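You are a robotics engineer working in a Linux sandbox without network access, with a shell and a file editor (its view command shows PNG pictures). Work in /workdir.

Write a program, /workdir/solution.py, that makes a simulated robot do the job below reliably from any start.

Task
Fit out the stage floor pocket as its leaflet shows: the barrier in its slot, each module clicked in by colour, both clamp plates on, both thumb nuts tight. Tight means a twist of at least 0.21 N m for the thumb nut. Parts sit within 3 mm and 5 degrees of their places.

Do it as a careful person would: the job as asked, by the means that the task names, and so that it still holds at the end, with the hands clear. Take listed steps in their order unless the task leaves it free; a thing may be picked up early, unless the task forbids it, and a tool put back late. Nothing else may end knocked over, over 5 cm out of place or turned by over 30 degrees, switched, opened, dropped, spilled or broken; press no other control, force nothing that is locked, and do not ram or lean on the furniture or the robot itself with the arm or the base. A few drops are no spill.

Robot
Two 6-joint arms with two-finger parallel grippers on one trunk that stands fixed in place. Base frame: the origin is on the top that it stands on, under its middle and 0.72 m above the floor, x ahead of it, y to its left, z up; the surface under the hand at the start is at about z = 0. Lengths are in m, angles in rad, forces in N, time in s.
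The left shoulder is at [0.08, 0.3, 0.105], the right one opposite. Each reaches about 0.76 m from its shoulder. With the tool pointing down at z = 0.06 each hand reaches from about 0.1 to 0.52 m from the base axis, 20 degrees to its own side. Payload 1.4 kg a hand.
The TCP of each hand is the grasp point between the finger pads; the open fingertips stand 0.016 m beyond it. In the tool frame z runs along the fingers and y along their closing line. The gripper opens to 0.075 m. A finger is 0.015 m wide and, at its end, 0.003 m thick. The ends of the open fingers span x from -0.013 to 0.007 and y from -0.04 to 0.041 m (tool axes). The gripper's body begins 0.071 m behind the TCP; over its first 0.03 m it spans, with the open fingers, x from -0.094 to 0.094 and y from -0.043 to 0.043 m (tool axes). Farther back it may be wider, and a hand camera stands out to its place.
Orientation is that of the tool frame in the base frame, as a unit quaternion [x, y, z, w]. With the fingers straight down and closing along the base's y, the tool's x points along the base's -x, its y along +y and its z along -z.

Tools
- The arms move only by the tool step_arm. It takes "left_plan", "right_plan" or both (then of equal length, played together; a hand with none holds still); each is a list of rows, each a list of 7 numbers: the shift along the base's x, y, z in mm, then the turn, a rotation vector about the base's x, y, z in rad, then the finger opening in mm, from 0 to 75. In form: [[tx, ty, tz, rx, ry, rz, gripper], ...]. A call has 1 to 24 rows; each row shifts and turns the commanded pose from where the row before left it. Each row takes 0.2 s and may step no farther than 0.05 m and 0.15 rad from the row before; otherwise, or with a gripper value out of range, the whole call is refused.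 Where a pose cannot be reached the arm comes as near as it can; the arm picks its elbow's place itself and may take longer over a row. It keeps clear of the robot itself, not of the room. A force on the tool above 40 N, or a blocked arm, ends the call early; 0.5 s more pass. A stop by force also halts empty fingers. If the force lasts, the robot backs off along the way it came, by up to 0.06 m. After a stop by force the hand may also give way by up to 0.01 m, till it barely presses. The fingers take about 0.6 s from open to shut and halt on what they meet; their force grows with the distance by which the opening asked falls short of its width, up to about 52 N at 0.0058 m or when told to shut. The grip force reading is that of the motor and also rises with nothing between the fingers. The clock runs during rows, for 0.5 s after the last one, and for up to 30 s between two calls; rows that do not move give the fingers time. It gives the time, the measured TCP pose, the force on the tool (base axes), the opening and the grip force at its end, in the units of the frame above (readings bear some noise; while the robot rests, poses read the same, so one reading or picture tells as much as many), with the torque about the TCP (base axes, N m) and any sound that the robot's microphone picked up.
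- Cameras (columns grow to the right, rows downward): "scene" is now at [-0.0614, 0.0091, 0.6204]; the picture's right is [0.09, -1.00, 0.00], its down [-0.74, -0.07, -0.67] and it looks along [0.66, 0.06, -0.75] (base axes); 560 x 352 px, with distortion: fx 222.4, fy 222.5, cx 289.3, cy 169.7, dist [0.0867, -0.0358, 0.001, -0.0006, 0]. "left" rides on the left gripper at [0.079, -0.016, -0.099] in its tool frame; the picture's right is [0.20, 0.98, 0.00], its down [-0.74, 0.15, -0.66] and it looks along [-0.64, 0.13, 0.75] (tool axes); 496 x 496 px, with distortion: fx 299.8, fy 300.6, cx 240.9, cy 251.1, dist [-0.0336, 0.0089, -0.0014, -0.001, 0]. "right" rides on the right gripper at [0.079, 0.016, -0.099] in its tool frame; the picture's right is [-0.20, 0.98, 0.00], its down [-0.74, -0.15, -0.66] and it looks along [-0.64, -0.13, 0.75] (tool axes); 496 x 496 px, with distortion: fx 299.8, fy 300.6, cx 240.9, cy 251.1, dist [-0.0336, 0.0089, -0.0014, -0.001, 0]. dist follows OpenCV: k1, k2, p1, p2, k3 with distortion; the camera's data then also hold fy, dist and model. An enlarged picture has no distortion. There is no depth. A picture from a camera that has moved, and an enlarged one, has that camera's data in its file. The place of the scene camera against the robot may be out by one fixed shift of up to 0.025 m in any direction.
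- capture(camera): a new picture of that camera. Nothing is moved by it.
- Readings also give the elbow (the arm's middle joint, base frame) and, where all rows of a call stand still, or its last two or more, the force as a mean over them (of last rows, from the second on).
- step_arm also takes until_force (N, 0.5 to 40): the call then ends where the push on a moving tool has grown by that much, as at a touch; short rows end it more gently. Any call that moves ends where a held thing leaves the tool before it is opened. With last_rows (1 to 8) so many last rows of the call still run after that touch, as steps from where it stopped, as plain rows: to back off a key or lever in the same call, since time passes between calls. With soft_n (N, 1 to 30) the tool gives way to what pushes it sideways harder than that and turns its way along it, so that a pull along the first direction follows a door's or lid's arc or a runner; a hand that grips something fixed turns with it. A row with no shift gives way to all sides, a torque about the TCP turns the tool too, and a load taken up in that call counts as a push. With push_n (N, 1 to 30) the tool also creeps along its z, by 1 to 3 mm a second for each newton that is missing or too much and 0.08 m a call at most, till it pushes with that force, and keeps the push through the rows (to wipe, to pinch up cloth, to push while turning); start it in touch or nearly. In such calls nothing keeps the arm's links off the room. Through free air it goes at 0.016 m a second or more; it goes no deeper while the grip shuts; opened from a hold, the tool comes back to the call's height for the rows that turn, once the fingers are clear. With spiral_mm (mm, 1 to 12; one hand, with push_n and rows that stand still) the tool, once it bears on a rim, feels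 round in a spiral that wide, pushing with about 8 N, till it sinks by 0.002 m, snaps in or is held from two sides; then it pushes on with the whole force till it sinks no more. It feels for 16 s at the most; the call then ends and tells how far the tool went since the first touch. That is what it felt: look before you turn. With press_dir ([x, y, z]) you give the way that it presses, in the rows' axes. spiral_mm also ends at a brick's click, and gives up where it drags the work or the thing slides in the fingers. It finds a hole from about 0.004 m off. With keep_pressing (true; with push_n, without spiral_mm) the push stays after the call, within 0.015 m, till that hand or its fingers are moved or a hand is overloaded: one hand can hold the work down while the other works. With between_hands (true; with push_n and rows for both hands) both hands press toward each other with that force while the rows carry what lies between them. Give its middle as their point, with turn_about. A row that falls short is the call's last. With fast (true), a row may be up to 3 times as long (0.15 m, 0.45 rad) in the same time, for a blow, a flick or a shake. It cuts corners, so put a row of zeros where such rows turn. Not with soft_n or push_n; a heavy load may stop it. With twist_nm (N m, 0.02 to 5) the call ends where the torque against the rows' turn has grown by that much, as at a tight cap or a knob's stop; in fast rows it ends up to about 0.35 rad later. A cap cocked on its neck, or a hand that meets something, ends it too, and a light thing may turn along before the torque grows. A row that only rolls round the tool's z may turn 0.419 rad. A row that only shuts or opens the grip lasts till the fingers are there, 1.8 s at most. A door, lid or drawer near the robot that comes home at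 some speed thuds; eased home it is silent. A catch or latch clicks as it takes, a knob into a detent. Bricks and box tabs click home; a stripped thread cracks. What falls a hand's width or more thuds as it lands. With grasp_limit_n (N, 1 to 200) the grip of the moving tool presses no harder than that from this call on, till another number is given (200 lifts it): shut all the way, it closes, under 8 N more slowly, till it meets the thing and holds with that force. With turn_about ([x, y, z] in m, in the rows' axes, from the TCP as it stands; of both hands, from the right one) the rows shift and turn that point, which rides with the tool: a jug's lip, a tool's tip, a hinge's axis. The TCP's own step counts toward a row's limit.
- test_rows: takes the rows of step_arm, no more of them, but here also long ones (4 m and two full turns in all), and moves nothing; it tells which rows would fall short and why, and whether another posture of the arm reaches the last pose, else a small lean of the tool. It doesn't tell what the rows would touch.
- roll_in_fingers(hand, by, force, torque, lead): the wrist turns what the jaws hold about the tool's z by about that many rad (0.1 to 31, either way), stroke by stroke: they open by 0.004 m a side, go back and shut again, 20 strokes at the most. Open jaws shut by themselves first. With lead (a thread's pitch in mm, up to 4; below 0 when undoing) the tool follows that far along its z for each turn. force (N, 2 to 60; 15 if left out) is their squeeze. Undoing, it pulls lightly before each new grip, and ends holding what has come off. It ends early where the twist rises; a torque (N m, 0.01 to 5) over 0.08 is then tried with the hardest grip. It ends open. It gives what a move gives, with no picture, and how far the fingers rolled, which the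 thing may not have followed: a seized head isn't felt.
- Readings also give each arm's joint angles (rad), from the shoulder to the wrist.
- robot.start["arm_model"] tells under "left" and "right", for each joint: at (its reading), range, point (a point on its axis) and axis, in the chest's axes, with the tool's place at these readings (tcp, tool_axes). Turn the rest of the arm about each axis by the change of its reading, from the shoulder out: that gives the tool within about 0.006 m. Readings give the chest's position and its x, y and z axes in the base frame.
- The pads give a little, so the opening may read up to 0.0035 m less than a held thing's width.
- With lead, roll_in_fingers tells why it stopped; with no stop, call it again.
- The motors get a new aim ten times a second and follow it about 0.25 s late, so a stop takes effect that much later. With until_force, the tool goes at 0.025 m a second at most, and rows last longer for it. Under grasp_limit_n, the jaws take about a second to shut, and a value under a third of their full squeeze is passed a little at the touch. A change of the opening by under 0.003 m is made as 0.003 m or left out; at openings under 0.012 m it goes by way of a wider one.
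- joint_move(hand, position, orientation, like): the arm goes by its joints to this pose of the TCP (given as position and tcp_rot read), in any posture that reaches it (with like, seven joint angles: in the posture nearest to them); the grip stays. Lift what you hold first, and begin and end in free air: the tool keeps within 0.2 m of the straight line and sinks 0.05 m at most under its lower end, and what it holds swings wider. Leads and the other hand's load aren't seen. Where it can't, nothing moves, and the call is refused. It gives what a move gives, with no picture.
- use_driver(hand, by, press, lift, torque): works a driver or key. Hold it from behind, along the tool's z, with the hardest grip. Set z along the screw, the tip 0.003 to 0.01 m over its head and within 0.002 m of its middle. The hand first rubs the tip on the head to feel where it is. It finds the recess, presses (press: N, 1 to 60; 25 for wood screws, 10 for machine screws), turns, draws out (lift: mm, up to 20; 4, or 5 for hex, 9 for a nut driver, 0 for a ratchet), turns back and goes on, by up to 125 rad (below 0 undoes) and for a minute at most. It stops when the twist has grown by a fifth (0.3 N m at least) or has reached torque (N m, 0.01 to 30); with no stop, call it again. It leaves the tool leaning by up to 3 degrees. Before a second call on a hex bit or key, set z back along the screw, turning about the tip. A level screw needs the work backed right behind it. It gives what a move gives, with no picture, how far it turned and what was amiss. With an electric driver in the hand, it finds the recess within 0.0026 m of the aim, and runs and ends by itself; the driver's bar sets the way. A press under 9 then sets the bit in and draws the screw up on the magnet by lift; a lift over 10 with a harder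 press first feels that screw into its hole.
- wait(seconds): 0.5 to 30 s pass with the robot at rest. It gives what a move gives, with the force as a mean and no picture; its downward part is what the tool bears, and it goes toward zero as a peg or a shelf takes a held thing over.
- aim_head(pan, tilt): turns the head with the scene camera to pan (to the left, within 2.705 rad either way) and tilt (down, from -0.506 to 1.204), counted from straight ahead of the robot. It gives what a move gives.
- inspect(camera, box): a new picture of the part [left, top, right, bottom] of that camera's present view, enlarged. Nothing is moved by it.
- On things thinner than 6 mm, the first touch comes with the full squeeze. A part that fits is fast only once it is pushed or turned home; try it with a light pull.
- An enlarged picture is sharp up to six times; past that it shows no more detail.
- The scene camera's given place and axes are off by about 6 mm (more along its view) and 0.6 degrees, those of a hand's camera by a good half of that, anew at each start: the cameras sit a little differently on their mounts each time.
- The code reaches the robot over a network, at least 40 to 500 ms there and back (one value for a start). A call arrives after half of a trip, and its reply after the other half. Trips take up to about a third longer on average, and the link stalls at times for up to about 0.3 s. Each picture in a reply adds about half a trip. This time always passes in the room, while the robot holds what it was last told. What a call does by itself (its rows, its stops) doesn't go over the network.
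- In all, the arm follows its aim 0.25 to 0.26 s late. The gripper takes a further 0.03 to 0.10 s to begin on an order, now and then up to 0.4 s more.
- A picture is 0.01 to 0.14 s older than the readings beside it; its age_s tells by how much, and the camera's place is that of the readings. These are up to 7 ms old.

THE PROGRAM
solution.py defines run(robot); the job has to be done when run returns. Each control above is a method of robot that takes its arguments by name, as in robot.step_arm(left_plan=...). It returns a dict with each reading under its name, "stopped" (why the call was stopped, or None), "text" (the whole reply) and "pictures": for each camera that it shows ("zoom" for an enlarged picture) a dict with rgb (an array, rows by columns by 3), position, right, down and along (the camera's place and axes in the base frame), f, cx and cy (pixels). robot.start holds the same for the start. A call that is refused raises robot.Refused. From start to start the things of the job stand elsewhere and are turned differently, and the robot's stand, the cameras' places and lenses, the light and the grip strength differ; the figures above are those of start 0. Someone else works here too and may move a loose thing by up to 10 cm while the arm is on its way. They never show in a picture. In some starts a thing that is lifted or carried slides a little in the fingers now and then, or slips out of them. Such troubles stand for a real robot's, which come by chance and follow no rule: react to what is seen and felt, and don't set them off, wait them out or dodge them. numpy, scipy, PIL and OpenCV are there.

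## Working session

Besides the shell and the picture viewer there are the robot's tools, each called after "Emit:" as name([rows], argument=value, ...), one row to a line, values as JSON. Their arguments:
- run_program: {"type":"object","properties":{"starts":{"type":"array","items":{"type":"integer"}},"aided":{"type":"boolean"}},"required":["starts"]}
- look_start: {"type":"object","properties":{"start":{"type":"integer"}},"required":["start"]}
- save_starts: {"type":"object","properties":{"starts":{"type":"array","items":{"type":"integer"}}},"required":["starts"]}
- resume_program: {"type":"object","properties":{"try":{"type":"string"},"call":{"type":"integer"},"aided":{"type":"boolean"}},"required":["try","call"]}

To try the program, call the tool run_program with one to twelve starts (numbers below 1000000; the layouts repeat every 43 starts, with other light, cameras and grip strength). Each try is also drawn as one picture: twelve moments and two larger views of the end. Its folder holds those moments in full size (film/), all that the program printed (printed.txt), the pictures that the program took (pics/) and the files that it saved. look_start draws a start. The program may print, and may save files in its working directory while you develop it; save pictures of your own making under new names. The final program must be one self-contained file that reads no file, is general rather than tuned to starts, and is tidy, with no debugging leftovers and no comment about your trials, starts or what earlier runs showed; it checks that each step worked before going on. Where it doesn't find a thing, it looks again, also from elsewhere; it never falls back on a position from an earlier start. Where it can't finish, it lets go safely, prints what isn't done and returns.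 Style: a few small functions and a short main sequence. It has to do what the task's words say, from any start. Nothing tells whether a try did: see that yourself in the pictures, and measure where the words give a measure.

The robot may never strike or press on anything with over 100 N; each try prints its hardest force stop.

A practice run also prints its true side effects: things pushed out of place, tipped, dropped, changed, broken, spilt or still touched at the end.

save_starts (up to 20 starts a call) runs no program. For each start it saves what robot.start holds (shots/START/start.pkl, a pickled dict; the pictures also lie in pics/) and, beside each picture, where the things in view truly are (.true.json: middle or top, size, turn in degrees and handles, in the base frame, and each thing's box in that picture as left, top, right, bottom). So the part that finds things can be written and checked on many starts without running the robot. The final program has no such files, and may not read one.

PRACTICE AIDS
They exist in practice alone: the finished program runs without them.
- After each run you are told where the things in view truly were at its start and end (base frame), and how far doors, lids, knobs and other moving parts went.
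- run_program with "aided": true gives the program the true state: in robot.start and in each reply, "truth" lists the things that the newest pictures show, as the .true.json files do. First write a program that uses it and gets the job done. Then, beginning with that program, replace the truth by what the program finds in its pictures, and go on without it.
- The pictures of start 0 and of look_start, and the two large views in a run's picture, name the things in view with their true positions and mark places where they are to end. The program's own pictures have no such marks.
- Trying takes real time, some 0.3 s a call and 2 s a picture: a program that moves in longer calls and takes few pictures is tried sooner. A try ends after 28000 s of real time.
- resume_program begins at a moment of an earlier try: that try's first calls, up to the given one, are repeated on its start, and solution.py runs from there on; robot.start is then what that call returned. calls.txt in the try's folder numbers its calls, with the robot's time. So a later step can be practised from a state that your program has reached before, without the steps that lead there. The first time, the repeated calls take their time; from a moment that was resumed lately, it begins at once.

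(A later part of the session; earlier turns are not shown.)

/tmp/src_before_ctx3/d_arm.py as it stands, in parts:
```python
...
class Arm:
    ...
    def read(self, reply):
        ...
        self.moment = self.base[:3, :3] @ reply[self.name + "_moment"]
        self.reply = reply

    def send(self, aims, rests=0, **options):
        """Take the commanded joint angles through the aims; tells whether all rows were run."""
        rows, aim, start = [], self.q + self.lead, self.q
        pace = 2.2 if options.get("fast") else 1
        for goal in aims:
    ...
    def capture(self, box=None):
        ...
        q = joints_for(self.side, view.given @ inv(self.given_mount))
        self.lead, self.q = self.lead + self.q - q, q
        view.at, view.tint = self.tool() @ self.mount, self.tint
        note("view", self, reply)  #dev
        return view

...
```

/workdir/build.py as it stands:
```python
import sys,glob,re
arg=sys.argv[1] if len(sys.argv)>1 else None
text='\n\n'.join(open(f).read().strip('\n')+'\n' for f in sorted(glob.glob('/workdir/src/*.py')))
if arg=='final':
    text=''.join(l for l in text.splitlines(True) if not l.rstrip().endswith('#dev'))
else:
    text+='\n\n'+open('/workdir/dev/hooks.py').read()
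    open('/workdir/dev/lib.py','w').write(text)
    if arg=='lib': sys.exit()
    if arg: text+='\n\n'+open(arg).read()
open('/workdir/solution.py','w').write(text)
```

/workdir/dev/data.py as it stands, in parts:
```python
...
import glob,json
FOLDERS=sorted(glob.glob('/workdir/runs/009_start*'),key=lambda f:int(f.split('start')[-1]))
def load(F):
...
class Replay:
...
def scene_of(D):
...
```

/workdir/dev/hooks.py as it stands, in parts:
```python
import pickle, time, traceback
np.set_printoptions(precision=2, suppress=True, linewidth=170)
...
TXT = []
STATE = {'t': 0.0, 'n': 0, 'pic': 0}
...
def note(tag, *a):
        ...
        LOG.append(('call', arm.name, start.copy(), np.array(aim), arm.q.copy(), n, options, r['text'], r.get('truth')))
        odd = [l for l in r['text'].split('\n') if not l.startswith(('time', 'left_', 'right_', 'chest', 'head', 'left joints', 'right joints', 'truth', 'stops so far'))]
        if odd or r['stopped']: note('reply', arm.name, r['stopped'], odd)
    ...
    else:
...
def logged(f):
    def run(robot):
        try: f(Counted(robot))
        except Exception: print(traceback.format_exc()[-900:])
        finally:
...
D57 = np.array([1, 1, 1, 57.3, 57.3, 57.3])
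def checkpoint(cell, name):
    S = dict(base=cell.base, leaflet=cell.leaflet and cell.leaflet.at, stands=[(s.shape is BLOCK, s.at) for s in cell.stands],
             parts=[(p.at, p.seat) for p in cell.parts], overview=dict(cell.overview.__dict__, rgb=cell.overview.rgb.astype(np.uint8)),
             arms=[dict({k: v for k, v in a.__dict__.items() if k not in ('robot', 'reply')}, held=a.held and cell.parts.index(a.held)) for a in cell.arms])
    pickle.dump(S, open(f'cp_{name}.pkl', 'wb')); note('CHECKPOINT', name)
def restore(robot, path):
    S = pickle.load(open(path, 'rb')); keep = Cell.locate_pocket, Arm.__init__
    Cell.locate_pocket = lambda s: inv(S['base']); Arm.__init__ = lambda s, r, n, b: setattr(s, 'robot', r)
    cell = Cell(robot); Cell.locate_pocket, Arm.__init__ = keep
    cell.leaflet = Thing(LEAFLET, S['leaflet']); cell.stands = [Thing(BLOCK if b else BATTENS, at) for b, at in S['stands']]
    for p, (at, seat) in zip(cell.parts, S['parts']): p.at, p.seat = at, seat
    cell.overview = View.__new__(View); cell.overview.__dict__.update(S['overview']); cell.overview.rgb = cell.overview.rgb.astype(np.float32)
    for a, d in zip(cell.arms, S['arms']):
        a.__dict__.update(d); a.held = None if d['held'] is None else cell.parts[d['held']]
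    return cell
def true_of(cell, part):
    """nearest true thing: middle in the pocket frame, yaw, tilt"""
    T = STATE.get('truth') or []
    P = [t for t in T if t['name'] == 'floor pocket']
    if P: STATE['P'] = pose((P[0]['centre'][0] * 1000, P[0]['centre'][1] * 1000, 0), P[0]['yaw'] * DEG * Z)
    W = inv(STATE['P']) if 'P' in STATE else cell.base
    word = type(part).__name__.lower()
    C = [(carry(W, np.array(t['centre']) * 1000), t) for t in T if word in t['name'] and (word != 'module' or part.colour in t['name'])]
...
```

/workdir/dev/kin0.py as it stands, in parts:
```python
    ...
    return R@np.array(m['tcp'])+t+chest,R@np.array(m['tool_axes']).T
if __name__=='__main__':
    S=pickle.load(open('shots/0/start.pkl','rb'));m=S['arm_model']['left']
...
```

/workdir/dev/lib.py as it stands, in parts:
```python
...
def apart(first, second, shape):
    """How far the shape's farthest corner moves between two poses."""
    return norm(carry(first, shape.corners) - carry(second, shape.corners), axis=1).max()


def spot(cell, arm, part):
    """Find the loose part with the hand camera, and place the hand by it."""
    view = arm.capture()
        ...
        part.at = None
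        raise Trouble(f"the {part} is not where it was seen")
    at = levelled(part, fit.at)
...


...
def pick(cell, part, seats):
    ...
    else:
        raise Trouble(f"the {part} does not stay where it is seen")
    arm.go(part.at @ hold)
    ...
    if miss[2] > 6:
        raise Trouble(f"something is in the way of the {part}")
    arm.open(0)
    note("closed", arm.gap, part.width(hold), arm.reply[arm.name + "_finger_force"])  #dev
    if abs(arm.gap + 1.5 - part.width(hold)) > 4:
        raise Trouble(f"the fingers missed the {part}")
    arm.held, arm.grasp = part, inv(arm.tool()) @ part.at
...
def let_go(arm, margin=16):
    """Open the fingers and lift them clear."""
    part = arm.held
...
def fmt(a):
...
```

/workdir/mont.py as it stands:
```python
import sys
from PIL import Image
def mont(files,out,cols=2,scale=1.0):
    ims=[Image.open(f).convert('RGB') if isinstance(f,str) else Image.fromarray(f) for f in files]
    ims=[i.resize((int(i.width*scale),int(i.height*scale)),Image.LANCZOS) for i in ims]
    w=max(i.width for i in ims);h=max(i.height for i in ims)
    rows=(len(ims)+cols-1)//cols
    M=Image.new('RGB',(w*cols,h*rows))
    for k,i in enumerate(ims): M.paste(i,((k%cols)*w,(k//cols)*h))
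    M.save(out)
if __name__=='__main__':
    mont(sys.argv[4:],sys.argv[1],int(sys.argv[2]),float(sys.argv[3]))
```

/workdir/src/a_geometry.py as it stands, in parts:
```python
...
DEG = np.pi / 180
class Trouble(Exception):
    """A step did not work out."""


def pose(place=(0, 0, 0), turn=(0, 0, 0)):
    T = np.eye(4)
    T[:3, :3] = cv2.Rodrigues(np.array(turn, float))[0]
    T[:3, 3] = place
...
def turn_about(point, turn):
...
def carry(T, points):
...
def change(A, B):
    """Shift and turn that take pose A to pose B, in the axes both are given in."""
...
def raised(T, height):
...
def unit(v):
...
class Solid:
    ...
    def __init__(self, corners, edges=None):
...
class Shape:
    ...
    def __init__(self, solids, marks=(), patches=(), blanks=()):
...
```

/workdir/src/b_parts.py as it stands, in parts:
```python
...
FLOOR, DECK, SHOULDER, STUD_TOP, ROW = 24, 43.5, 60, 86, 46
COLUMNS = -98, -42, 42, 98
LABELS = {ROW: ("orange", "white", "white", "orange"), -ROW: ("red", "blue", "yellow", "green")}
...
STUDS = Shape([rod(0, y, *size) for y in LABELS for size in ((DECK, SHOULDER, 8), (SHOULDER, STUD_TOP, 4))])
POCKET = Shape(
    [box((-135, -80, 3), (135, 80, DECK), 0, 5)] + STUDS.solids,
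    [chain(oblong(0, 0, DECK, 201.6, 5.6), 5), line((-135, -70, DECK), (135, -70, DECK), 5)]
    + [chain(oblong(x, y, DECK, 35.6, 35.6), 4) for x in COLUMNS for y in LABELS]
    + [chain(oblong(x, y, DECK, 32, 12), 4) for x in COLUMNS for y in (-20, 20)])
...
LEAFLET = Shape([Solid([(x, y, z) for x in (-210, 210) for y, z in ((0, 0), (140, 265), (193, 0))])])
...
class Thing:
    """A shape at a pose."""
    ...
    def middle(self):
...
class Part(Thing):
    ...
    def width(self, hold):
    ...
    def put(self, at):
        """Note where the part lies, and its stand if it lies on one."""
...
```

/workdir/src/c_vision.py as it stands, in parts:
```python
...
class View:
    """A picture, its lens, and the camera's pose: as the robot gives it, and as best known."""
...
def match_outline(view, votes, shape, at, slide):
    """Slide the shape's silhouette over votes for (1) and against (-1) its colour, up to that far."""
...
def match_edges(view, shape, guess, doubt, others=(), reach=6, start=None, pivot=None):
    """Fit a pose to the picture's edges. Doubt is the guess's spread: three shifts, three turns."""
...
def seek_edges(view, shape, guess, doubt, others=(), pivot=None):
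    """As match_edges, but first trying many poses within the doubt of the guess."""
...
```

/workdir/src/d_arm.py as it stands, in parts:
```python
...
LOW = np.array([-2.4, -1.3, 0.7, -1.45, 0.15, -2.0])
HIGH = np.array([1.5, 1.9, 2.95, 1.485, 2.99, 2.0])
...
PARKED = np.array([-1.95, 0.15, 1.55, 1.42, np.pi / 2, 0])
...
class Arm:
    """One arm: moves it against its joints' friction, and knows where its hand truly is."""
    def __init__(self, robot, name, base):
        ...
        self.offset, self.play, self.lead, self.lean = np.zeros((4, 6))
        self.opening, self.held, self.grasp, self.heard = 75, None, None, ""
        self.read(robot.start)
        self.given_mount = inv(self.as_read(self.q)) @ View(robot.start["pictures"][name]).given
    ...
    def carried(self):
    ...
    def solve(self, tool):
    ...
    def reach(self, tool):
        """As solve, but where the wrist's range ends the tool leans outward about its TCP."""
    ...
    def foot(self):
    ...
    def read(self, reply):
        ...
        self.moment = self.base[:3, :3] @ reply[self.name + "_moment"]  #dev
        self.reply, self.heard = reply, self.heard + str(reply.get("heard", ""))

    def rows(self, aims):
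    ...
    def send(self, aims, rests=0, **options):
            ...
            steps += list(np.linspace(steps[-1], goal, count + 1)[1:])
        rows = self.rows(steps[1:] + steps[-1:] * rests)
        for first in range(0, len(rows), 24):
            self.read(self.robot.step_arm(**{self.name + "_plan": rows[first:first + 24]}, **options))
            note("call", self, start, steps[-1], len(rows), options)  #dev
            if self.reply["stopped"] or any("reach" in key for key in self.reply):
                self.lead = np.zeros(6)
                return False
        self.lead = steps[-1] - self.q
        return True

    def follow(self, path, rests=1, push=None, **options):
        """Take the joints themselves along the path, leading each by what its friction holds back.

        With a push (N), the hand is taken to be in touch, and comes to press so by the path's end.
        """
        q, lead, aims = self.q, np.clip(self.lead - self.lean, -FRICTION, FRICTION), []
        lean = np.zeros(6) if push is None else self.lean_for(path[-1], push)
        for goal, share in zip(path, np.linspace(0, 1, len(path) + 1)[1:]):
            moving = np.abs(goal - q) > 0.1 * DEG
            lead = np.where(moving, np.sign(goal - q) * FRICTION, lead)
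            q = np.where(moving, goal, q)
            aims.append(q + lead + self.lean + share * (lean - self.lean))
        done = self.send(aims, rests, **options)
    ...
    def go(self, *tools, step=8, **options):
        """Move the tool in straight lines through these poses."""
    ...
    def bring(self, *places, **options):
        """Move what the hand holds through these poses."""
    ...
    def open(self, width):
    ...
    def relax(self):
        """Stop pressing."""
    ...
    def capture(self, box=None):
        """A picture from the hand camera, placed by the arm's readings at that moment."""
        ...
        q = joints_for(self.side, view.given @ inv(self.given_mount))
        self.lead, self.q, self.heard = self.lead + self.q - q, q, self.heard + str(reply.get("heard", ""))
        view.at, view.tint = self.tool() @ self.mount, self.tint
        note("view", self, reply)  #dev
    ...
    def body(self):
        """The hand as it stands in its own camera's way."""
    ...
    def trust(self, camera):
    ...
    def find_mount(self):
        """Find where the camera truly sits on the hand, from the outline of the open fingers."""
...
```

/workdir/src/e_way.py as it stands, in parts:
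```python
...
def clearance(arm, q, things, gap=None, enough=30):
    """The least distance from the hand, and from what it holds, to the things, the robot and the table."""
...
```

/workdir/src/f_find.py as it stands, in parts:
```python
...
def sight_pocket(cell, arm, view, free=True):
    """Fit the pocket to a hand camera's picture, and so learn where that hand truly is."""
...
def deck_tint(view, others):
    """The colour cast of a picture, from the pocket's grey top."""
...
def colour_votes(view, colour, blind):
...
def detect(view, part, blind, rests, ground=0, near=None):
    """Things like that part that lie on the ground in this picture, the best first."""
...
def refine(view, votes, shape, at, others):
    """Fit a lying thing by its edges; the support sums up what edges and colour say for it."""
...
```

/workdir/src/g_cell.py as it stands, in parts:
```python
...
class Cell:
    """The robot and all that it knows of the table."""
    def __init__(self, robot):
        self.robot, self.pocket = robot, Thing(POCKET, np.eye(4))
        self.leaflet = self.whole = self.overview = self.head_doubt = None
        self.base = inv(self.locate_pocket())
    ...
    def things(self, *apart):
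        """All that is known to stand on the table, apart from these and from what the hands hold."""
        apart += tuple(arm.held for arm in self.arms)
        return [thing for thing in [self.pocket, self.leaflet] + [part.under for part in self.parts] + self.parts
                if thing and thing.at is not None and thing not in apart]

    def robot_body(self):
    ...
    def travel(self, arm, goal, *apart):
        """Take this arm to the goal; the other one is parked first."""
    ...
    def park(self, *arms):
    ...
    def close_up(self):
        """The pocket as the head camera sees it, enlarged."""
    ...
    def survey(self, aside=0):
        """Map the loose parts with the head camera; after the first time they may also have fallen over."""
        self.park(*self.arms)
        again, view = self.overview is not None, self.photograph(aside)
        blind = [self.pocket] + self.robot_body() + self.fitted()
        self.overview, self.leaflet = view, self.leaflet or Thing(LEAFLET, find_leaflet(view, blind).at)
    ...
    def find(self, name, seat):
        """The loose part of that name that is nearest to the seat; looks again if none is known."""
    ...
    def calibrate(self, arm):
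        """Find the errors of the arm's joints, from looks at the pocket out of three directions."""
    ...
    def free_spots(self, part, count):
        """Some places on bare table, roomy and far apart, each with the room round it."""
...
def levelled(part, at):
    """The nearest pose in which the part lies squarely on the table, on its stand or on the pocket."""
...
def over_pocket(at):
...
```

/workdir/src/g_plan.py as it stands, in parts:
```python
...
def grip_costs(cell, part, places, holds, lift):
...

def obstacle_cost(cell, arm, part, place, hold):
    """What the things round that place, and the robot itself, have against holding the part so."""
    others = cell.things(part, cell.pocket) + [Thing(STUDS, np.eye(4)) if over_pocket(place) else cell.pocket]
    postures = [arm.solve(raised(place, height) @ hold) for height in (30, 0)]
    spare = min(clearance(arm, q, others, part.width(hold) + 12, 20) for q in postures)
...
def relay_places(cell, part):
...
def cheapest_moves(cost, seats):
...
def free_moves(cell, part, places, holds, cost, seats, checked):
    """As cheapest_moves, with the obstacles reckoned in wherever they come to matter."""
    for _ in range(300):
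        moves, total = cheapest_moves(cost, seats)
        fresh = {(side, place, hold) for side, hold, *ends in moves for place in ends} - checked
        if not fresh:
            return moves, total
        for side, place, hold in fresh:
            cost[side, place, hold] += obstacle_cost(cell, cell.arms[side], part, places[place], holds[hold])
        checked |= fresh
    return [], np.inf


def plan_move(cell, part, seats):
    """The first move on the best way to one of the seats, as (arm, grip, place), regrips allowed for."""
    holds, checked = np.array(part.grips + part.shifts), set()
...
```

```bash
cd /workdir && cat > src/h_hand.py <<'EOF'
# ---------------------------------------------------------------- taking and laying down

def apart(first, second, shape):
    """How far the shape's farthest corner moves between two poses."""
    return norm(carry(first, shape.corners) - carry(second, shape.corners), axis=1).max()


def spot(cell, arm, part):
    """Find the loose part with the hand camera, and place the hand by it."""
    view = arm.capture()
    sight_pocket(cell, arm, view)
    ground = DECK * over_pocket(part.at)
    blind = [arm.body()] + cell.things(part, part.under, *[cell.pocket] * (ground > 0))
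    votes = colour_votes(view, part.colour, blind)
    found = refine(view, votes, part.shape, match_outline(view, votes, part.shape, part.at, 20).at, blind)
    if found.support < 0.6 or part.shape.blanks:
        others = detect(view, part, blind, part.rests + part.falls, ground, part.middle())
        note("detect", found.support, [round(float(m.support), 2) for m in others])  #dev
        found = max([found] + [m for m in others if m.support > found.support + 0.1], key=lambda m: m.support)
    doubt = 4, 4, 4 * part.relief, 0.8 * DEG, 0.8 * DEG * part.relief, 4 / part.shape.radius
    fit = match_edges(view, part.shape, found.at, np.kron(np.eye(2), heading(found.at)) * doubt, blind, 4)
    note("spot", part, found.support, fit.support, fit.count, change(part.at, fit.at) * D57)  #dev
    if found.support < 0.35:
        part.at = None
        raise Trouble(f"the {part} is not where it was seen")
    at = levelled(part, fit.at)
    shift = part.middle() - carry(at, part.shape.middle)
    part.put(pose(shift * (1, 1, 0)) @ at if norm(shift) < 15 else at)
    arm.trust(part.at @ inv(fit.at) @ view.at)


def heading(at):
    """Level axes with x the way that this pose's x points."""
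    return pose(turn=np.arctan2(at[1, 0], at[0, 0]) * Z)[:3, :3]


def check_grasp(arm, view, firmness=0.2):
    """Find in the picture how the part lies between the fingers, and whether it has slid."""
    part, tool, others = arm.held, arm.tool(), [arm.body()]
    axes = np.kron(np.eye(2), tool[:3, :3]) * (1, 1, part.relief, 1, part.relief, 1)
    kept = match_edges(view, part.shape, arm.carried(), firmness * axes * (1, 0.5, 1, 0.005, 0.01, 0.005),
                       others, 3, pivot=tool[:3, 3])
    slid = seek_edges(view, part.shape, arm.carried(), axes * (3, 0.8, 3, 0.012, 0.06, 0.012), others, tool[:3, 3])
    note("grasp", part, kept.support, slid.support, kept.count, arm.gap, change(arm.grasp, inv(tool) @ kept.at) * D57, change(arm.grasp, inv(tool) @ slid.at) * D57)  #dev
    if slid.support > max(kept.support + 0.1, 0.45):
        arm.grasp = inv(tool) @ slid.at
    elif firmness >= 1 and kept.support > 0.4:
        arm.grasp = inv(tool) @ kept.at


def approach(cell, part, seats):
    """Bring an open hand round the part, by a grip that leads toward one of the seats."""
    for _ in range(4):
        arm, hold, place = plan_move(cell, part, seats)
        planned = part.at
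        arm.opening = min(part.width(hold) + 24, 75)
        cell.travel(arm, arm.reach(raised(part.at @ hold, 60)))
        spot(cell, arm, part)
        if apart(planned, part.at, part.shape) < 10:
            arm.opening = widest_opening(cell, arm, part, hold)
            arm.go(raised(part.at @ hold, 25))
            spot(cell, arm, part)
            if apart(planned, part.at, part.shape) < 12:
                arm.go(part.at @ hold)
                return arm, hold, place
    raise Trouble(f"the {part} does not stay where it is seen")


def widest_opening(cell, arm, part, hold):
    """How wide the fingers can be round the part without coming near its neighbours."""
    q, others = arm.solve(part.at @ hold), obstacles(cell, part, part.at)
    gaps = [part.width(hold) + margin for margin in (24, 18, 12)]
    return max(gaps, key=lambda gap: clearance(arm, q, others, gap, 5))


def pick(cell, part, seats):
    """Take the part up; gives the arm and the part's next place."""
    arm, hold, place = approach(cell, part, seats)
    part.shunned.append((cell.arms.index(arm), part.at @ hold))
    note("at grip", change(part.at @ hold, arm.tool()) * D57)  #dev
    if change(part.at @ hold, arm.tool())[2] > 2:
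        arm.go(raised(part.at @ hold, -1), step=3)
    if change(part.at @ hold, arm.tool())[2] > 6:
        raise Trouble(f"something is in the way of the {part}")
    arm.open(0)
    note("closed", arm.gap, part.width(hold), arm.reply[arm.name + "_finger_force"], change(part.at @ hold, arm.tool()) * D57)  #dev
    if arm.gap < 0.6 or abs(arm.gap + 1.5 - part.width(hold)) > 4:
        raise Trouble(f"the fingers missed the {part}")
    arm.take(part)
    if not arm.bring(raised(arm.carried(), 45)):
        raise Trouble(f"the {part} does not come up")
    check_grasp(arm, arm.capture(), 1)
    part.shunned = []
    return arm, place


def let_go(arm, margin=16):
    """Open the fingers and lift them clear."""
    arm.relax()
    if arm.held:
        arm.held.at, arm.held = levelled(arm.held, arm.carried()), None
    arm.open(arm.gap + margin)
    arm.go(raised(arm.tool(), 45))


def lay_down(cell, arm, place):
    part = arm.held
    cell.travel(arm, arm.reach(raised(place, 25) @ inv(arm.grasp)))
    check_grasp(arm, arm.capture())
    arm.bring(raised(place, 8), raised(place, -6), step=3, push=-2 * Z)
    note("laid", change(place, arm.carried()) * D57)  #dev
    if change(place, arm.carried())[2] > 8:
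        cell.strays.append(Thing(part.shape, place))
        raise Trouble(f"there is no room for the {part} on the table")
    let_go(arm, 22)


def put_aside(cell, arm):
    """Lay what the hand holds on bare table, as it is gripped."""
    part, hold = arm.held, inv(arm.grasp)
    arm.bring(raised(arm.carried(), np.clip(120 - arm.tool()[2, 3], 0, 50)))
    part.at = arm.carried()
    places, price = relay_places(cell, part)
    cost = grip_costs(cell, part, places, hold[None], 20)[cell.arms.index(arm), :, 0] + price
    for k in np.argsort(cost)[:np.isfinite(cost).sum()]:
        if obstacle_cost(cell, arm, part, places[k], hold) < 4:
            return lay_down(cell, arm, places[k])
    raise Trouble(f"there is no room for the {part} on the table")


def recover(cell):
    """After trouble: lay down what a hand still holds, and lift the hands out of the work."""
    for arm in cell.arms:
        for _ in range(3):
            with contextlib.suppress(Trouble):
                if arm.held:
                    arm.relax()
                    put_aside(cell, arm)
        if np.abs(arm.q - PARKED).max() > 0.15 and (arm.held or arm.tool()[2, 3] < 110):
            let_go(arm, 10)
EOF
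cat > src/i_fit.py <<'EOF'
# ---------------------------------------------------------------- fitting

def sight(cell, arm, free=True):
    """Look how the held part stands to the pocket; free tells that it touches nothing."""
    view, part = arm.capture(), arm.held
    sight_pocket(cell, arm, view, free)
    if free:
        check_grasp(arm, view)
    if part.relief < 1:
        found = seek_edges(cell.close_up(), part.shape, arm.carried(), (3, 0.05, 4, 0.001, 0.04, 0.0005),
                           cell.things() + cell.robot_body(), arm.tool()[:3, 3])
        note("from head", found.support, found.count, change(arm.carried(), found.at) * D57)  #dev
        if found.support > 0.5:
            arm.grasp = inv(arm.tool()) @ found.at
    part.at = arm.carried()  #dev
    note("sight", arm.carried(), "true", true_of(cell, part))  #dev


def hover(cell, arm, mouth):
    """Bring the held part just above that pose."""
    cell.travel(arm, arm.reach(raised(mouth, 25) @ inv(arm.grasp)))
    sight(cell, arm)
    q = arm.solve(mouth @ inv(arm.grasp))
    if (q < LOW - 0.1).any() or (q > HIGH + 0.025).any():
        raise Trouble(f"the {arm.held} lies too far askew in the fingers")
    arm.bring(raised(mouth, 9))
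    sight(cell, arm)


def feel_in(cell, arm, mouth, across=X + Y, depth=8):
    """Sink the held part below the pose in which it meets the rim; while it rests on that, nudge it across."""
    tip, force, wanted = arm.held.tip, 3, None
    hover(cell, arm, mouth)
    arm.bring(raised(mouth, 6), raised(mouth, -depth), step=3, push=-2 * Z)
    for count in range(12):
        sight(cell, arm, free=False)
        miss = carry(arm.carried(), tip) - carry(mouth, tip)
        note("putt", count, miss, force)  #dev
        if miss[2] < -depth / 2:
            return
        if wanted is not None:
            beyond = (miss - aim) @ wanted
            force = np.clip(force + (1 if beyond < -0.3 else -0.7 if beyond > 1 else 0), 1.5, 7)
        aim = np.clip(0.4 * (count - 2), 0, 1.8) * np.array([np.sin(2.4 * count), np.cos(2.4 * count), 0]) * across
        wanted = unit((aim - miss) * across)
        arm.bring(pose(aim + 1.5 * wanted + (min(miss[2], 0) - 2) * Z) @ mouth, step=0.8, push=force * wanted - 2.5 * Z)
        arm.bring(raised(arm.carried(), 1 - depth), step=3, push=-3.5 * Z)
    raise Trouble(f"the {arm.held} does not go in")


def is_seated(cell, view, part, seat):
    """Whether the picture shows the part within a few millimetres of its seat."""
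    others = cell.things(part) + cell.robot_body()
    doubt = 1.5, 1.5 * part.relief, 4, 0.01, 0.02, 0.005
    found = seek_edges(view, part.shape, seat, doubt, others)
    note("seated", part, found.support, found.count, change(seat, found.at) * D57, apart(seat, found.at, part.shape))  #dev
    return found.support > 0.45 and apart(seat, found.at, part.shape) < 3.5


def fit_barrier(cell, arm, seat):
    """One corner into the slot, along to its end, and then the rest of the edge."""
    part, rim = arm.held, DECK - FLOOR
    along = np.sign((seat @ inv(arm.grasp))[0, 3]) * X
    corner = 100 * along + FLOOR * Z
    part.tip = carry(inv(seat), corner)
    tilted = turn_about(corner, 6 * DEG * np.cross(Z, along)) @ seat
    for _ in range(5):
        with contextlib.suppress(Jam):
            feel_in(cell, arm, pose(rim * Z - 9 * along) @ tilted, Y)
            arm.bring(pose(along + (rim - 8) * Z) @ tilted, step=2, push=4 * along - Z)
            arm.bring(raised(seat, rim - 8), step=2, push=3 * along - 3 * Z)
            arm.bring(raised(seat, -2), step=3, push=-6 * Z)
            sight(cell, arm, free=False)
            if apart(seat, arm.carried(), part.shape) < 8:
                break
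        back_out(arm, seat[2, 3] + rim + 20)
    else:
        raise Trouble(f"the {part} does not go in")
    let_go(arm, 14)
    return is_seated(cell, cell.close_up(), part, seat)


def back_out(arm, height):
    arm.relax()
    arm.bring(raised(arm.carried(), max(height - arm.carried()[2, 3], 5)), step=4)


def click(arm, tool):
    """Press ever harder toward that pose of the tool, until a click is heard."""
    for force in 12, 19, 26, 33:
        if "snap" not in arm.heard:
            arm.go(tool, step=1, push=-force * Z, rests=2)
            note("pressed", force, arm.force, change(tool, arm.tool()) * D57)  #dev
    arm.relax()
    return "snap" in arm.heard


def fit_module(cell, arm, seat):
    """Into its socket and home with the grip; failing that, home with the fingertips."""
    part, arm.heard = arm.held, ""
    feel_in(cell, arm, raised(seat, DECK - FLOOR))
    arm.bring(raised(seat, 2), step=3, push=-4 * Z)
    tool = seat @ inv(arm.grasp)
    clicked = click(arm, raised(tool, -1))
    let_go(arm, 10)
    if not clicked:
        tool = pose(carry(seat, 46 * Z) - carry(tool, 16 * Z)) @ tool
        arm.open(0)
        arm.go(raised(tool, 18))
        sight_pocket(cell, arm, arm.capture())
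        arm.go(raised(tool, 2), step=3)
        clicked = click(arm, raised(tool, -1))
        arm.go(raised(tool, 45))
        arm.open(75)
    return clicked or seen_seated(cell, arm, part, seat)


def seen_seated(cell, arm, part, seat):
    view = arm.capture()
    sight_pocket(cell, arm, view)
    return is_seated(cell, view, part, seat)


def fit_plate(cell, arm, seat):
    """Over the stud, then swivelled until its holes drop over the modules."""
    part, swivel = arm.held, 0
    feel_in(cell, arm, raised(seat, STUD_TOP - SHOULDER))
    for count in range(8):
        aim = turn_about(seat[:3, 3], swivel * Z) @ seat
        arm.bring(raised(aim, 9), raised(aim, -2), step=2.5, push=-3 * Z)
        sight(cell, arm, free=False)
        miss = change(seat, arm.carried())
        if miss[2] < 4.5:
            let_go(arm, 10)
            return seen_seated(cell, arm, part, seat)
        swivel = -np.sign(miss[5]) * (1 + 0.3 * count) * DEG
    raise Trouble(f"the {part} does not drop over the modules")


def fit_nut(cell, arm, seat):
    """Onto the stud, then round and round until it is tight."""
    feel_in(cell, arm, raised(seat, STUD_TOP - seat[2, 3]))
    arm.bring(raised(seat, 6), step=3, push=-3 * Z)
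    sight(cell, arm, free=False)
    checkpoint(cell, "onstud")  #dev
    raise SystemExit  #dev
EOF
cat > src/j_main.py <<'EOF'
# ---------------------------------------------------------------- the job

STEPS = ([("red barrier", (0, 0, FLOOR), fit_barrier)]
         + [(f"{colour} module", (x, y, FLOOR), fit_module) for y in LABELS for x, colour in zip(COLUMNS, LABELS[y])]
         + [("dark plate", (0, y, SHOULDER), fit_plate) for y in LABELS]
         + [("purple nut", (0, y, SHOULDER + 7), fit_nut) for y in LABELS])


def install(cell, name, place, fit):
    """Fetch the part, by way of the table if it needs another grip, and fit it; after trouble begin anew."""
    for _ in range(12):
        part = cell.find(name, pose(place))
        seats = [pose(place, 2 * np.pi * k / part.turns * Z) for k in range(part.turns)]
        try:
            arm, goal = pick(cell, part, seats)
            if not over_pocket(goal):
                lay_down(cell, arm, goal)
            elif fit(cell, arm, goal):
                part.at = part.seat = goal
                note("DONE", part, true_of(cell, part))  #dev
                return
            else:
                raise Trouble(f"the {name} is not in its seat")
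        except Trouble as trouble:
            note("TROUBLE", trouble)  #dev
            print(f"Trying again: {trouble}.")
            recover(cell)
    raise Trouble(f"the {name} could not be fitted")


def run(robot):
    cell, left = None, list(STEPS)
    try:
        cell = Cell(robot)
        for arm in cell.arms:
            arm.find_mount()
        cell.survey()
        for arm in cell.arms:
            cell.calibrate(arm)
        while left:
            checkpoint(cell, str(len(STEPS) - len(left)))  #dev
            install(cell, *left[0])
            del left[0]
        print("The pocket is fitted out.")
    except (Trouble, robot.Refused) as trouble:
        print(f"Stopped: {trouble}. Not fitted: {', '.join(name for name, *_ in left)}.")
    if cell:
        with contextlib.suppress(Trouble, robot.Refused):
            recover(cell)
            cell.park(*cell.arms)
EOF
python3 - <<'EOF'
def sub(f,a,b,n=1):
    t=open(f).read(); assert a in t,(f,a); open(f,'w').write(t.replace(a,b,n))
sub('src/a_geometry.py','''    """A step did not work out."""
''','''    """A step did not work out."""


class Jam(Trouble):
    """A part, still in the hand, did not go in."""
''')
sub('src/i_fit.py','''    raise Trouble(f"the {arm.held} does not go in")''','''    raise Jam(f"the {arm.held} does not go in")''')
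sub('src/g_plan.py','''def obstacle_cost(cell, arm, part, place, hold):
    """What the things round that place, and the robot itself, have against holding the part so."""
    others = cell.things(part, cell.pocket) + [Thing(STUDS, np.eye(4)) if over_pocket(place) else cell.pocket]
''','''def obstacles(cell, part, place):
    """What a hand must keep clear of while it holds the part there."""
    return cell.things(part, cell.pocket) + [Thing(STUDS, np.eye(4)) if over_pocket(place) else cell.pocket]


def obstacle_cost(cell, arm, part, place, hold):
    """What the things round that place, and the robot itself, have against holding the part so."""
    others = obstacles(cell, part, place)
''')
sub('src/g_cell.py','''        self.robot, self.pocket = robot, Thing(POCKET, np.eye(4))
''','''        self.robot, self.pocket, self.strays = robot, Thing(POCKET, np.eye(4)), []
''')
sub('src/g_cell.py','''        return [thing for thing in [self.pocket, self.leaflet] + [part.under for part in self.parts] + self.parts
                if thing and thing.at is not None and thing not in apart]
''','''        things = [self.pocket, self.leaflet] + self.strays + [part.under for part in self.parts] + self.parts
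        return [thing for thing in things if thing and thing.at is not None and thing not in apart]
''')
sub('src/g_cell.py','''        self.park(*self.arms)
        again,''','''        self.park(*self.arms)
        self.strays = []
        again,''')
sub('src/d_arm.py','''        self.reply, self.heard = reply, self.heard + str(reply.get("heard", ""))
''','''        self.reply = reply
        self.listen(reply)

    def listen(self, reply):
        self.heard += " ".join(re.findall(r"heard: .*", reply["text"]))
''')
sub('src/d_arm.py','''        self.lead, self.q, self.heard = self.lead + self.q - q, q, self.heard + str(reply.get("heard", ""))
''','''        self.lead, self.q = self.lead + self.q - q, q
        self.listen(reply)
''')
sub('src/d_arm.py','''            note("call", self, start, steps[-1], len(rows), options)  #dev
            if self.reply["stopped"] or any("reach" in key for key in self.reply):
                self.lead = np.zeros(6)
                return False
        self.lead = steps[-1] - self.q
        return True
''','''            note("call", self, start, steps[-1], len(rows), options)  #dev
            halted = self.reply["stopped"] or any("reach" in key for key in self.reply)
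            self.lead = np.zeros(6) if halted else steps[1:][min(first + 23, len(steps) - 2)] - self.q
            if self.held and self.opening == 0 and self.gap < self.held_gap / 2:
                self.lose()
            if halted:
                return False
        return True

    def take(self, part):
        """Note that the fingers have shut on the part, and so have centred it."""
        self.held, self.held_gap, self.grasp = part, self.gap, inv(self.tool()) @ part.at
        self.grasp[:3, 3] -= Y * (carry(self.grasp, part.shape.middle) @ Y)

    def lose(self):
        part, self.held, self.lean = self.held, None, np.zeros(6)
        part.at = None
        raise Trouble(f"the {part} has slipped out of the fingers")
''')
sub('src/d_arm.py','''        rows = self.rows(steps[1:] + steps[-1:] * rests)
''','''        steps += steps[-1:] * rests
        rows = self.rows(steps[1:])
''')
sub('src/d_arm.py','''steps[1:][min(first + 23, len(steps) - 2)] - self.q''','''steps[:first + 25][-1] - self.q''')
sub('src/d_arm.py','''        self.opening, self.held, self.grasp, self.heard = 75, None, None, ""
''','''        self.opening, self.heard = 75, ""
        self.held = self.held_gap = self.grasp = None
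''')
t=open('dev/hooks.py').read()
a=t.index('def checkpoint'); b=t.index('def true_of')
t=t[:a]+'''def checkpoint(cell, name):
    small = lambda v: dict(v.__dict__, rgb=v.rgb.astype(np.uint8))
    S = dict(base=cell.base, leaflet=cell.leaflet and cell.leaflet.at, head_doubt=cell.head_doubt,
             parts=[(p.at, p.seat, p.under and p.under.at, p.tip) for p in cell.parts], whole=small(cell.whole),
             arms=[dict({k: v for k, v in a.__dict__.items() if k not in ('robot', 'reply')}, held=a.held and cell.parts.index(a.held)) for a in cell.arms])
    if STATE.get('ov') is not cell.overview:
        STATE['ov'] = cell.overview; STATE['ovf'] = f'ov_{name}.pkl'; pickle.dump(small(cell.overview), open(STATE['ovf'], 'wb'))
    S['overview'] = os.path.abspath(STATE['ovf'])
    pickle.dump(S, open(f'cp_{name}.pkl', 'wb')); note('CHECKPOINT', name)
def restore(robot, path):
    S = pickle.load(open(path, 'rb')); keep = Cell.locate_pocket, Arm.__init__
    Cell.locate_pocket = lambda s: inv(S['base']); Arm.__init__ = lambda s, r, n, b: setattr(s, 'robot', r)
    cell = Cell(robot); Cell.locate_pocket, Arm.__init__ = keep
    cell.leaflet = Thing(LEAFLET, S['leaflet']); cell.head_doubt = S['head_doubt']
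    for p, (at, seat, under, tip) in zip(cell.parts, S['parts']): p.at, p.seat, p.under, p.tip = at, seat, None if under is None else Thing(p.stand, under), tip
    def big(d):
        v = View.__new__(View); v.__dict__.update(d); v.rgb = v.rgb.astype(np.float32); return v
    cell.overview, cell.whole = big(pickle.load(open(S['overview'], 'rb'))), big(S['whole'])
    for a, d in zip(cell.arms, S['arms']):
        a.__dict__.update(d); a.held = None if d['held'] is None else cell.parts[d['held']]
    return cell
'''+t[b:]
t=t.replace('import pickle, time, traceback','import os, pickle, time, traceback').replace("except Exception: print","except SystemExit: pass\n        except Exception: print")
t=t.replace("'left joints', 'right joints',","'left joints', 'right joints', 'heard: snap',")
open('dev/hooks.py','w').write(t)
EOF
cat > dev/t17.py <<'EOF'
import sys;sys.path[:0]=['/workdir/dev','/workdir']
from data import *
import os,lib
os.chdir('/tmp')
def fake_cell(F):
    f=f'/tmp/cell_{F.split("start")[-1]}.pkl'; D=load(F)
    c=Cell.__new__(Cell); Cell.locate_pocket=lambda s:D['P']; Cell.__init__(c,Replay(D['S']))
    Cell.allows=lambda *a:True
    for a in c.arms: a.q=PARKED.copy()
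    v,m=scene_of(D); v.tint=deck_tint(v,[])
    if os.path.exists(f):
        ats,c.leaflet=pickle.load(open(f,'rb')); c.overview=v
        for p,at in zip(c.parts,ats): p.put(at)
    else:
        c.photograph=lambda aside:v; c.survey(); pickle.dump(([p.at for p in c.parts],c.leaflet),open(f,'wb'))
    return c
if __name__=='__main__':
  for F in FOLDERS:
    if len(sys.argv)>1 and F.split('start')[-1] not in sys.argv[1:]: continue
    c=fake_cell(F); TXT.clear(); t0=time.time()
    out=[]
    for name,place,fit in STEPS:
        P=[p for p in c.parts if str(p)==name and p.seat is None and p.at is not None]
        if not P: out.append(name+' missing'); continue
        p=min(P,key=lambda p:norm(p.middle()-place)); S=[pose(place,2*np.pi*k/p.turns*Z) for k in range(p.turns)]
        try: plan_move(c,p,S); out.append(TXT[-1].split('plan ')[1].replace(' module','').replace('dark ','').replace('purple ',''))
        except Trouble as e: out.append('FAIL '+name)
        p.at=p.seat=S[0]
    import resource
    print(F[-7:],round(time.time()-t0),resource.getrusage(0).ru_maxrss//1000,' | '.join(out))
EOF
python3 build.py lib && time python3 dev/t17.py
```

```text
_start0 3 274 red barrier 6 0:0:0.8+0.3 | orange 13 0:13:0.0+0.2 | white 24 0:2:0.0+0.8 | white 102 0:81:1.7+2.1 0:8:1.5+1.2 | orange 6 0:9:0.1+1.9 | red 50 1:49:6.3+1.8 0:3:1.1+0.3 | blue 78 0:49:1.1+1.8 0:7:1.1+0.7 | yellow 15 0:2:0.0+0.7 | green 160 1:81:0.6+1.7 0:3:1.1+0.9 | plate 16 0:18:0.3+2.1 | plate 4 1:4:0.6+4.9 | nut 72 0:23:0.4+2.7 | nut 10 1:15:0.5+7.5
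_start2 15 297 red barrier 6 0:4:0.8+0.3 | orange 510 0:52:0.0+1.5 0:48:2.0+1.8 0:7:1.2+0.0 | white 742 0:77:0.0+1.2 0:81:1.9+2.0 0:7:1.5+0.7 | white 84 1:12:-0.0+1.3 0:13:1.4+0.9 | orange 12 0:9:0.1+1.5 | red 38 1:81:0.9+1.7 0:19:1.6+0.8 | blue 426 0:130:0.3+1.2 0:81:1.8+2.0 0:7:1.5+0.7 | yellow 552 0:52:0.0+1.2 0:48:1.8+1.8 0:7:1.2+0.7 | FAIL green module | FAIL dark plate | plate 16 0:12:0.0+1.5 | nut 42 0:18:0.4+2.6 | nut 126 0:27:0.3+2.3
_start3 7 297 red barrier 8 0:5:1.0+0.4 | orange 291 0:52:0.0+1.4 0:48:2.0+2.0 0:8:1.5+0.2 | white 421 0:77:0.0+1.1 0:81:1.8+1.7 0:8:1.1+1.1 | white 16 1:19:0.1+1.5 | orange 277 1:122:0.5+1.6 1:48:2.1+1.8 1:3:1.2+0.9 | red 71 1:49:2.1+1.8 0:3:1.1+0.3 | blue 181 0:48:0.6+1.7 0:2:1.1+0.7 | yellow 6 0:13:0.0+0.9 | green 123 1:49:0.8+1.9 1:2:1.2+0.7 | plate 8 0:19:0.6+3.2 | plate 8 1:18:0.3+1.9 | nut 28 0:19:0.5+3.4 | nut 86 1:28:0.4+2.6
_start5 11 297 red barrier 8 1:5:1.0+0.4 | orange 3 0:8:0.0+0.2 | white 770 0:123:0.0+1.3 1:48:2.1+1.8 0:3:1.2+1.3 | white 18 1:18:0.0+1.3 | orange 468 1:52:0.1+1.2 1:81:1.7+1.9 1:3:1.3+0.9 | red 98 1:48:2.2+1.8 0:3:1.2+0.3 | blue 130 0:49:1.9+2.0 0:2:1.1+0.7 | yellow 149 0:49:1.5+2.0 1:17:1.2+0.7 | green 619 1:123:0.0+1.1 1:81:1.7+1.7 1:2:1.1+0.7 | plate 8 0:19:0.6+3.2 | plate 8 1:18:0.3+1.9 | nut 25 1:29:0.5+3.4 | nut 91 0:28:0.4+2.6
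_start7 12 306 red barrier 6 0:4:0.8+0.3 | orange 97 0:81:3.4+1.8 0:7:1.2+0.0 | white 244 0:81:0.6+1.7 0:7:1.1+0.7 | white 818 0:130:0.0+1.1 0:48:1.7+1.7 0:7:1.1+0.7 | orange 19 0:8:0.1+0.9 | red 94 1:81:1.0+2.1 0:13:1.3+0.3 | FAIL blue module | yellow module missing | green 74 1:81:0.6+1.8 0:3:1.2+0.3 | plate 15 0:16:0.3+2.3 | FAIL dark plate | nut 115 0:2:0.3+2.4 | nut 18 0:24:0.6+3.4
_start9 16 307 red barrier 8 1:0:0.8+0.3 | orange 535 1:124:0.3+1.3 1:81:1.8+1.7 1:8:1.2+0.2 | white 41 0:82:1.1+6.7 1:17:1.3+0.7 | white 626 1:125:0.3+1.5 1:81:1.8+1.7 1:8:1.2+1.3 | orange 138 1:81:0.8+1.7 1:9:1.3+1.8 | red 794 1:52:-0.0+1.2 1:48:1.7+1.7 1:8:1.2+0.3 | blue 96 0:81:1.5+2.6 1:17:1.3+0.7 | yellow 215 1:49:1.0+1.9 1:2:1.1+0.7 | FAIL green module | FAIL dark plate | plate 14 1:13:0.4+1.9 | nut 72 1:28:0.4+3.0 | FAIL purple nut
start11 7 307 red barrier 6 0:1:1.0+0.4 | orange 118 0:81:1.7+2.1 0:8:1.5+0.2 | white 147 0:81:4.8+2.1 0:8:1.5+1.4 | white 90 1:81:7.5+2.1 1:4:1.6+1.5 | orange 315 1:52:0.0+1.5 1:48:2.1+1.8 1:3:1.2+0.9 | red 351 1:52:0.0+1.4 1:48:2.0+2.0 0:3:1.3+0.3 | blue 166 1:81:1.1+2.0 1:8:1.4+1.1 | yellow 177 0:49:0.5+2.0 0:8:1.2+0.9 | green 139 1:81:0.8+1.7 1:2:1.1+0.7 | plate 8 1:14:0.6+3.6 | plate 4 0:18:0.3+1.9 | nut 24 1:19:0.5+3.8 | nut 96 0:23:0.4+2.6
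start12 12 307 red barrier 6 0:1:1.0+0.4 | orange 352 0:130:0.1+1.4 0:81:2.0+2.0 0:8:1.5+0.2 | white 10 1:49:1.1+4.4 0:4:1.6+1.5 | white 94 1:83:1.8+1.6 1:13:1.2+1.3 | orange 394 1:52:0.1+1.2 1:48:1.7+1.7 1:3:1.2+0.9 | red 739 1:77:0.0+1.2 1:48:1.9+2.1 0:2:1.5+0.5 | blue 128 0:49:1.2+1.9 0:2:1.2+0.8 | yellow 441 0:130:-0.0+1.1 0:49:1.6+2.0 1:12:1.2+0.7 | green 899 1:52:0.0+1.1 1:48:1.7+1.7 1:2:1.1+0.7 | plate 4 1:19:0.6+3.2 | plate 8 0:18:0.3+1.9 | nut 18 0:24:0.5+4.3 | nut 93 1:18:0.4+2.6
start14 5 307 red barrier 6 1:1:1.0+0.4 | orange 515 0:130:0.1+1.2 0:81:1.8+1.9 0:13:1.3+0.2 | white 15 0:13:0.0+1.0 | white 14 1:19:0.1+1.5 | orange 179 1:81:0.6+2.0 1:3:1.4+0.9 | red 109 1:48:0.6+1.8 0:3:1.2+0.3 | blue 228 1:81:0.7+1.9 1:3:1.3+1.0 | yellow 9 0:8:0.0+0.9 | green 90 0:81:0.8+1.8 1:12:1.2+0.7 | plate 8 1:19:0.6+3.4 | plate 8 0:18:0.3+1.9 | nut 21 1:24:0.5+3.6 | nut 100 0:18:0.4+2.6
start15 7 307 red barrier 6 0:1:1.0+0.4 | orange 877 0:52:0.0+1.3 0:48:1.9+1.9 0:8:1.3+0.2 | white 12 0:13:0.0+1.3 | white 121 1:82:1.5+1.7 1:9:1.4+1.5 | orange 157 1:81:1.3+2.2 1:3:1.6+0.9 | red 43 1:48:0.6+2.1 0:3:1.4+0.3 | blue 539 0:52:0.0+1.1 0:48:1.7+1.7 0:2:1.1+0.7 | yellow 6 0:18:0.0+0.9 | green 125 0:81:3.9+1.7 0:19:1.2+1.7 | plate 8 1:14:0.6+3.3 | plate 8 0:18:1.0+1.9 | nut 24 1:24:0.5+3.5 | nut 96 0:28:0.4+2.6
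real	2m50.137s
user	2m46.430s
sys	0m1.120s
```

```bash
cd /workdir && python3 - <<'EOF'
def sub(f,a,b,n=1):
    t=open(f).read(); assert a in t,(f,a); open(f,'w').write(t.replace(a,b,n))
sub('src/g_plan.py','''    """As cheapest_moves, with the obstacles reckoned in wherever they come to matter."""
    for _ in range(300):
        moves, total = cheapest_moves(cost, seats)
        fresh = {(side, place, hold) for side, hold, *ends in moves for place in ends} - checked
        if not fresh:
            return moves, total
        for side, place, hold in fresh:
            cost[side, place, hold] += obstacle_cost(cell, cell.arms[side], part, places[place], holds[hold])
        checked |= fresh
    return [], np.inf
''','''    """As cheapest_moves, with the obstacles reckoned in wherever they come to matter."""
    best = [], np.inf
    for count in range(400):
        moves, total = cheapest_moves(cost, seats)
        if total >= best[1] - 0.5 - count / 20:
            break
        for side, place, hold in {(side, place, hold) for side, hold, *ends in moves for place in ends} - checked:
            extra = obstacle_cost(cell, cell.arms[side], part, places[place], holds[hold])
            cost[side, place, hold] += extra
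            total += extra
            checked.add((side, place, hold))
        best = (moves, total) if total < best[1] else best
    return best
''')
EOF
cat > dev/t19.py <<'EOF'
import sys;sys.path[:0]=['/workdir/dev','/workdir']
from t17 import *
for F in FOLDERS:
    if F.split('start')[-1] not in sys.argv[1:]: continue
    c=fake_cell(F); print(F[-7:],'leaflet',fmt(c.leaflet.at),'feet',[a.foot().round() for a in c.arms])
    for p in c.parts:
        if p.at is None: print(p,'missing'); continue
        holds=np.array(p.grips+p.shifts); out=[]; C=grip_costs(c,p,p.at[None],holds,20)[:,0]
        for a,s in zip(c.arms,C):
            ok=np.isfinite(s)
            cl=[clearance(a,a.solve(p.at@holds[k]),c.things(p),p.width(holds[k])+12,enough=20) for k in np.flatnonzero(ok)]
            out.append(f'{a.name} r={norm((p.middle()-a.foot())[:2]):.0f} n={ok.sum()} best={max(cl,default=-9):.0f} free={sum(x>2.5 for x in cl)}')
        if sum(int(o.split('free=')[1]) for o in out)<4 or isinstance(p,Plate): print('  ',p,fmt(p.at),out)
    print('spots',c.free_spots(c.parts[0],48)[0][:,:2].astype(int).tolist())
    cv2.imwrite(f'/tmp/ov{F.split("start")[-1]}.png',c.overview.rgb[:,:,::-1].astype(np.uint8))
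EOF
python3 build.py lib && python3 dev/t19.py 2 7 9; python3 -c "
from mont import mont
import cv2,numpy as np
L=[cv2.imread(f'/tmp/ov{k}.png') for k in (2,7,9)]
w=max(a.shape[1] for a in L); print([a.shape for a in L])
cv2.imwrite('/tmp/m.png',cv2.resize(np.vstack([cv2.copyMakeBorder(a,0,0,0,w-a.shape[1],0) for a in L]),None,fx=.75,fy=.75,interpolation=cv2.INTER_AREA))"
```

```text
_start2 leaflet [-110.5  149.1    0.     0.     0.     0. ] feet [array([-191., -311.,    0.]), array([ 409., -312.,    0.])]
   blue module [-189.1 -204.4   17.    86.2  -30.5  -30.5] ['left r=90 n=22 best=16 free=3', 'right r=619 n=0 best=-9 free=0']
   dark plate [262.9 167.7  16.   -0.   -0.   14. ] ['left r=660 n=0 best=-9 free=0', 'right r=501 n=0 best=-9 free=0']
   dark plate [-315.7   86.6   16.    -0.     0.     2.5] ['left r=417 n=124 best=20 free=119', 'right r=827 n=0 best=-9 free=0']
spots [[360, -100], [400, -40], [420, 20], [400, -140], [-420, -60], [340, -160], [440, -80], [-440, -120], [460, -20], [460, 60], [200, -40], [200, 40], [-480, -60], [300, -60], [400, 80], [280, -200], [80, -220], [-400, -160], [-380, -20], [360, 0], [-380, -100], [-520, 0], [-460, 0]]
_start7 leaflet [-48.8 206.   -0.    0.    0.   -3. ] feet [array([ -94., -313.,    0.]), array([ 506., -320.,    0.])]
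yellow module missing
   dark plate [340.1  69.9  16.   -0.   -0.    4.3] ['left r=579 n=8 best=20 free=8', 'right r=423 n=111 best=20 free=109']
   dark plate [-275.2  140.1   16.    -0.     0.     0.3] ['left r=488 n=75 best=20 free=70', 'right r=906 n=0 best=-9 free=0']
spots [[-260, 0], [-220, -40], [-220, 40], [-320, 20], [80, -220], [460, -160], [-300, -40], [360, -200], [460, -40], [-280, 60], [300, -20], [-380, 40], [460, -100], [360, -20], [-460, -20], [400, -160]]
_start9 leaflet [ 22.7 174.6   0.    0.    0.   -9. ] feet [array([-568.,   70.,    0.]), array([-144., -355.,    0.])]
   purple nut [371.2 -76.2   0.   -0.   -0.   35.6] ['left r=950 n=0 best=-9 free=0', 'right r=586 n=6 best=7 free=3']
   dark plate [-317.8   80.5   16.    -0.     0.    -2. ] ['left r=250 n=63 best=20 free=63', 'right r=469 n=84 best=20 free=73']
   dark plate [311.2  79.1  16.    0.    0.  177. ] ['left r=879 n=0 best=-9 free=0', 'right r=629 n=0 best=-9 free=0']
spots [[0, -280], [60, -300], [120, -320], [20, -340], [40, -240], [-280, -80], [-40, -220], [100, -260], [180, -300], [320, -280]]
[(633, 1007, 3), (694, 959, 3), (815, 903, 3)]
```

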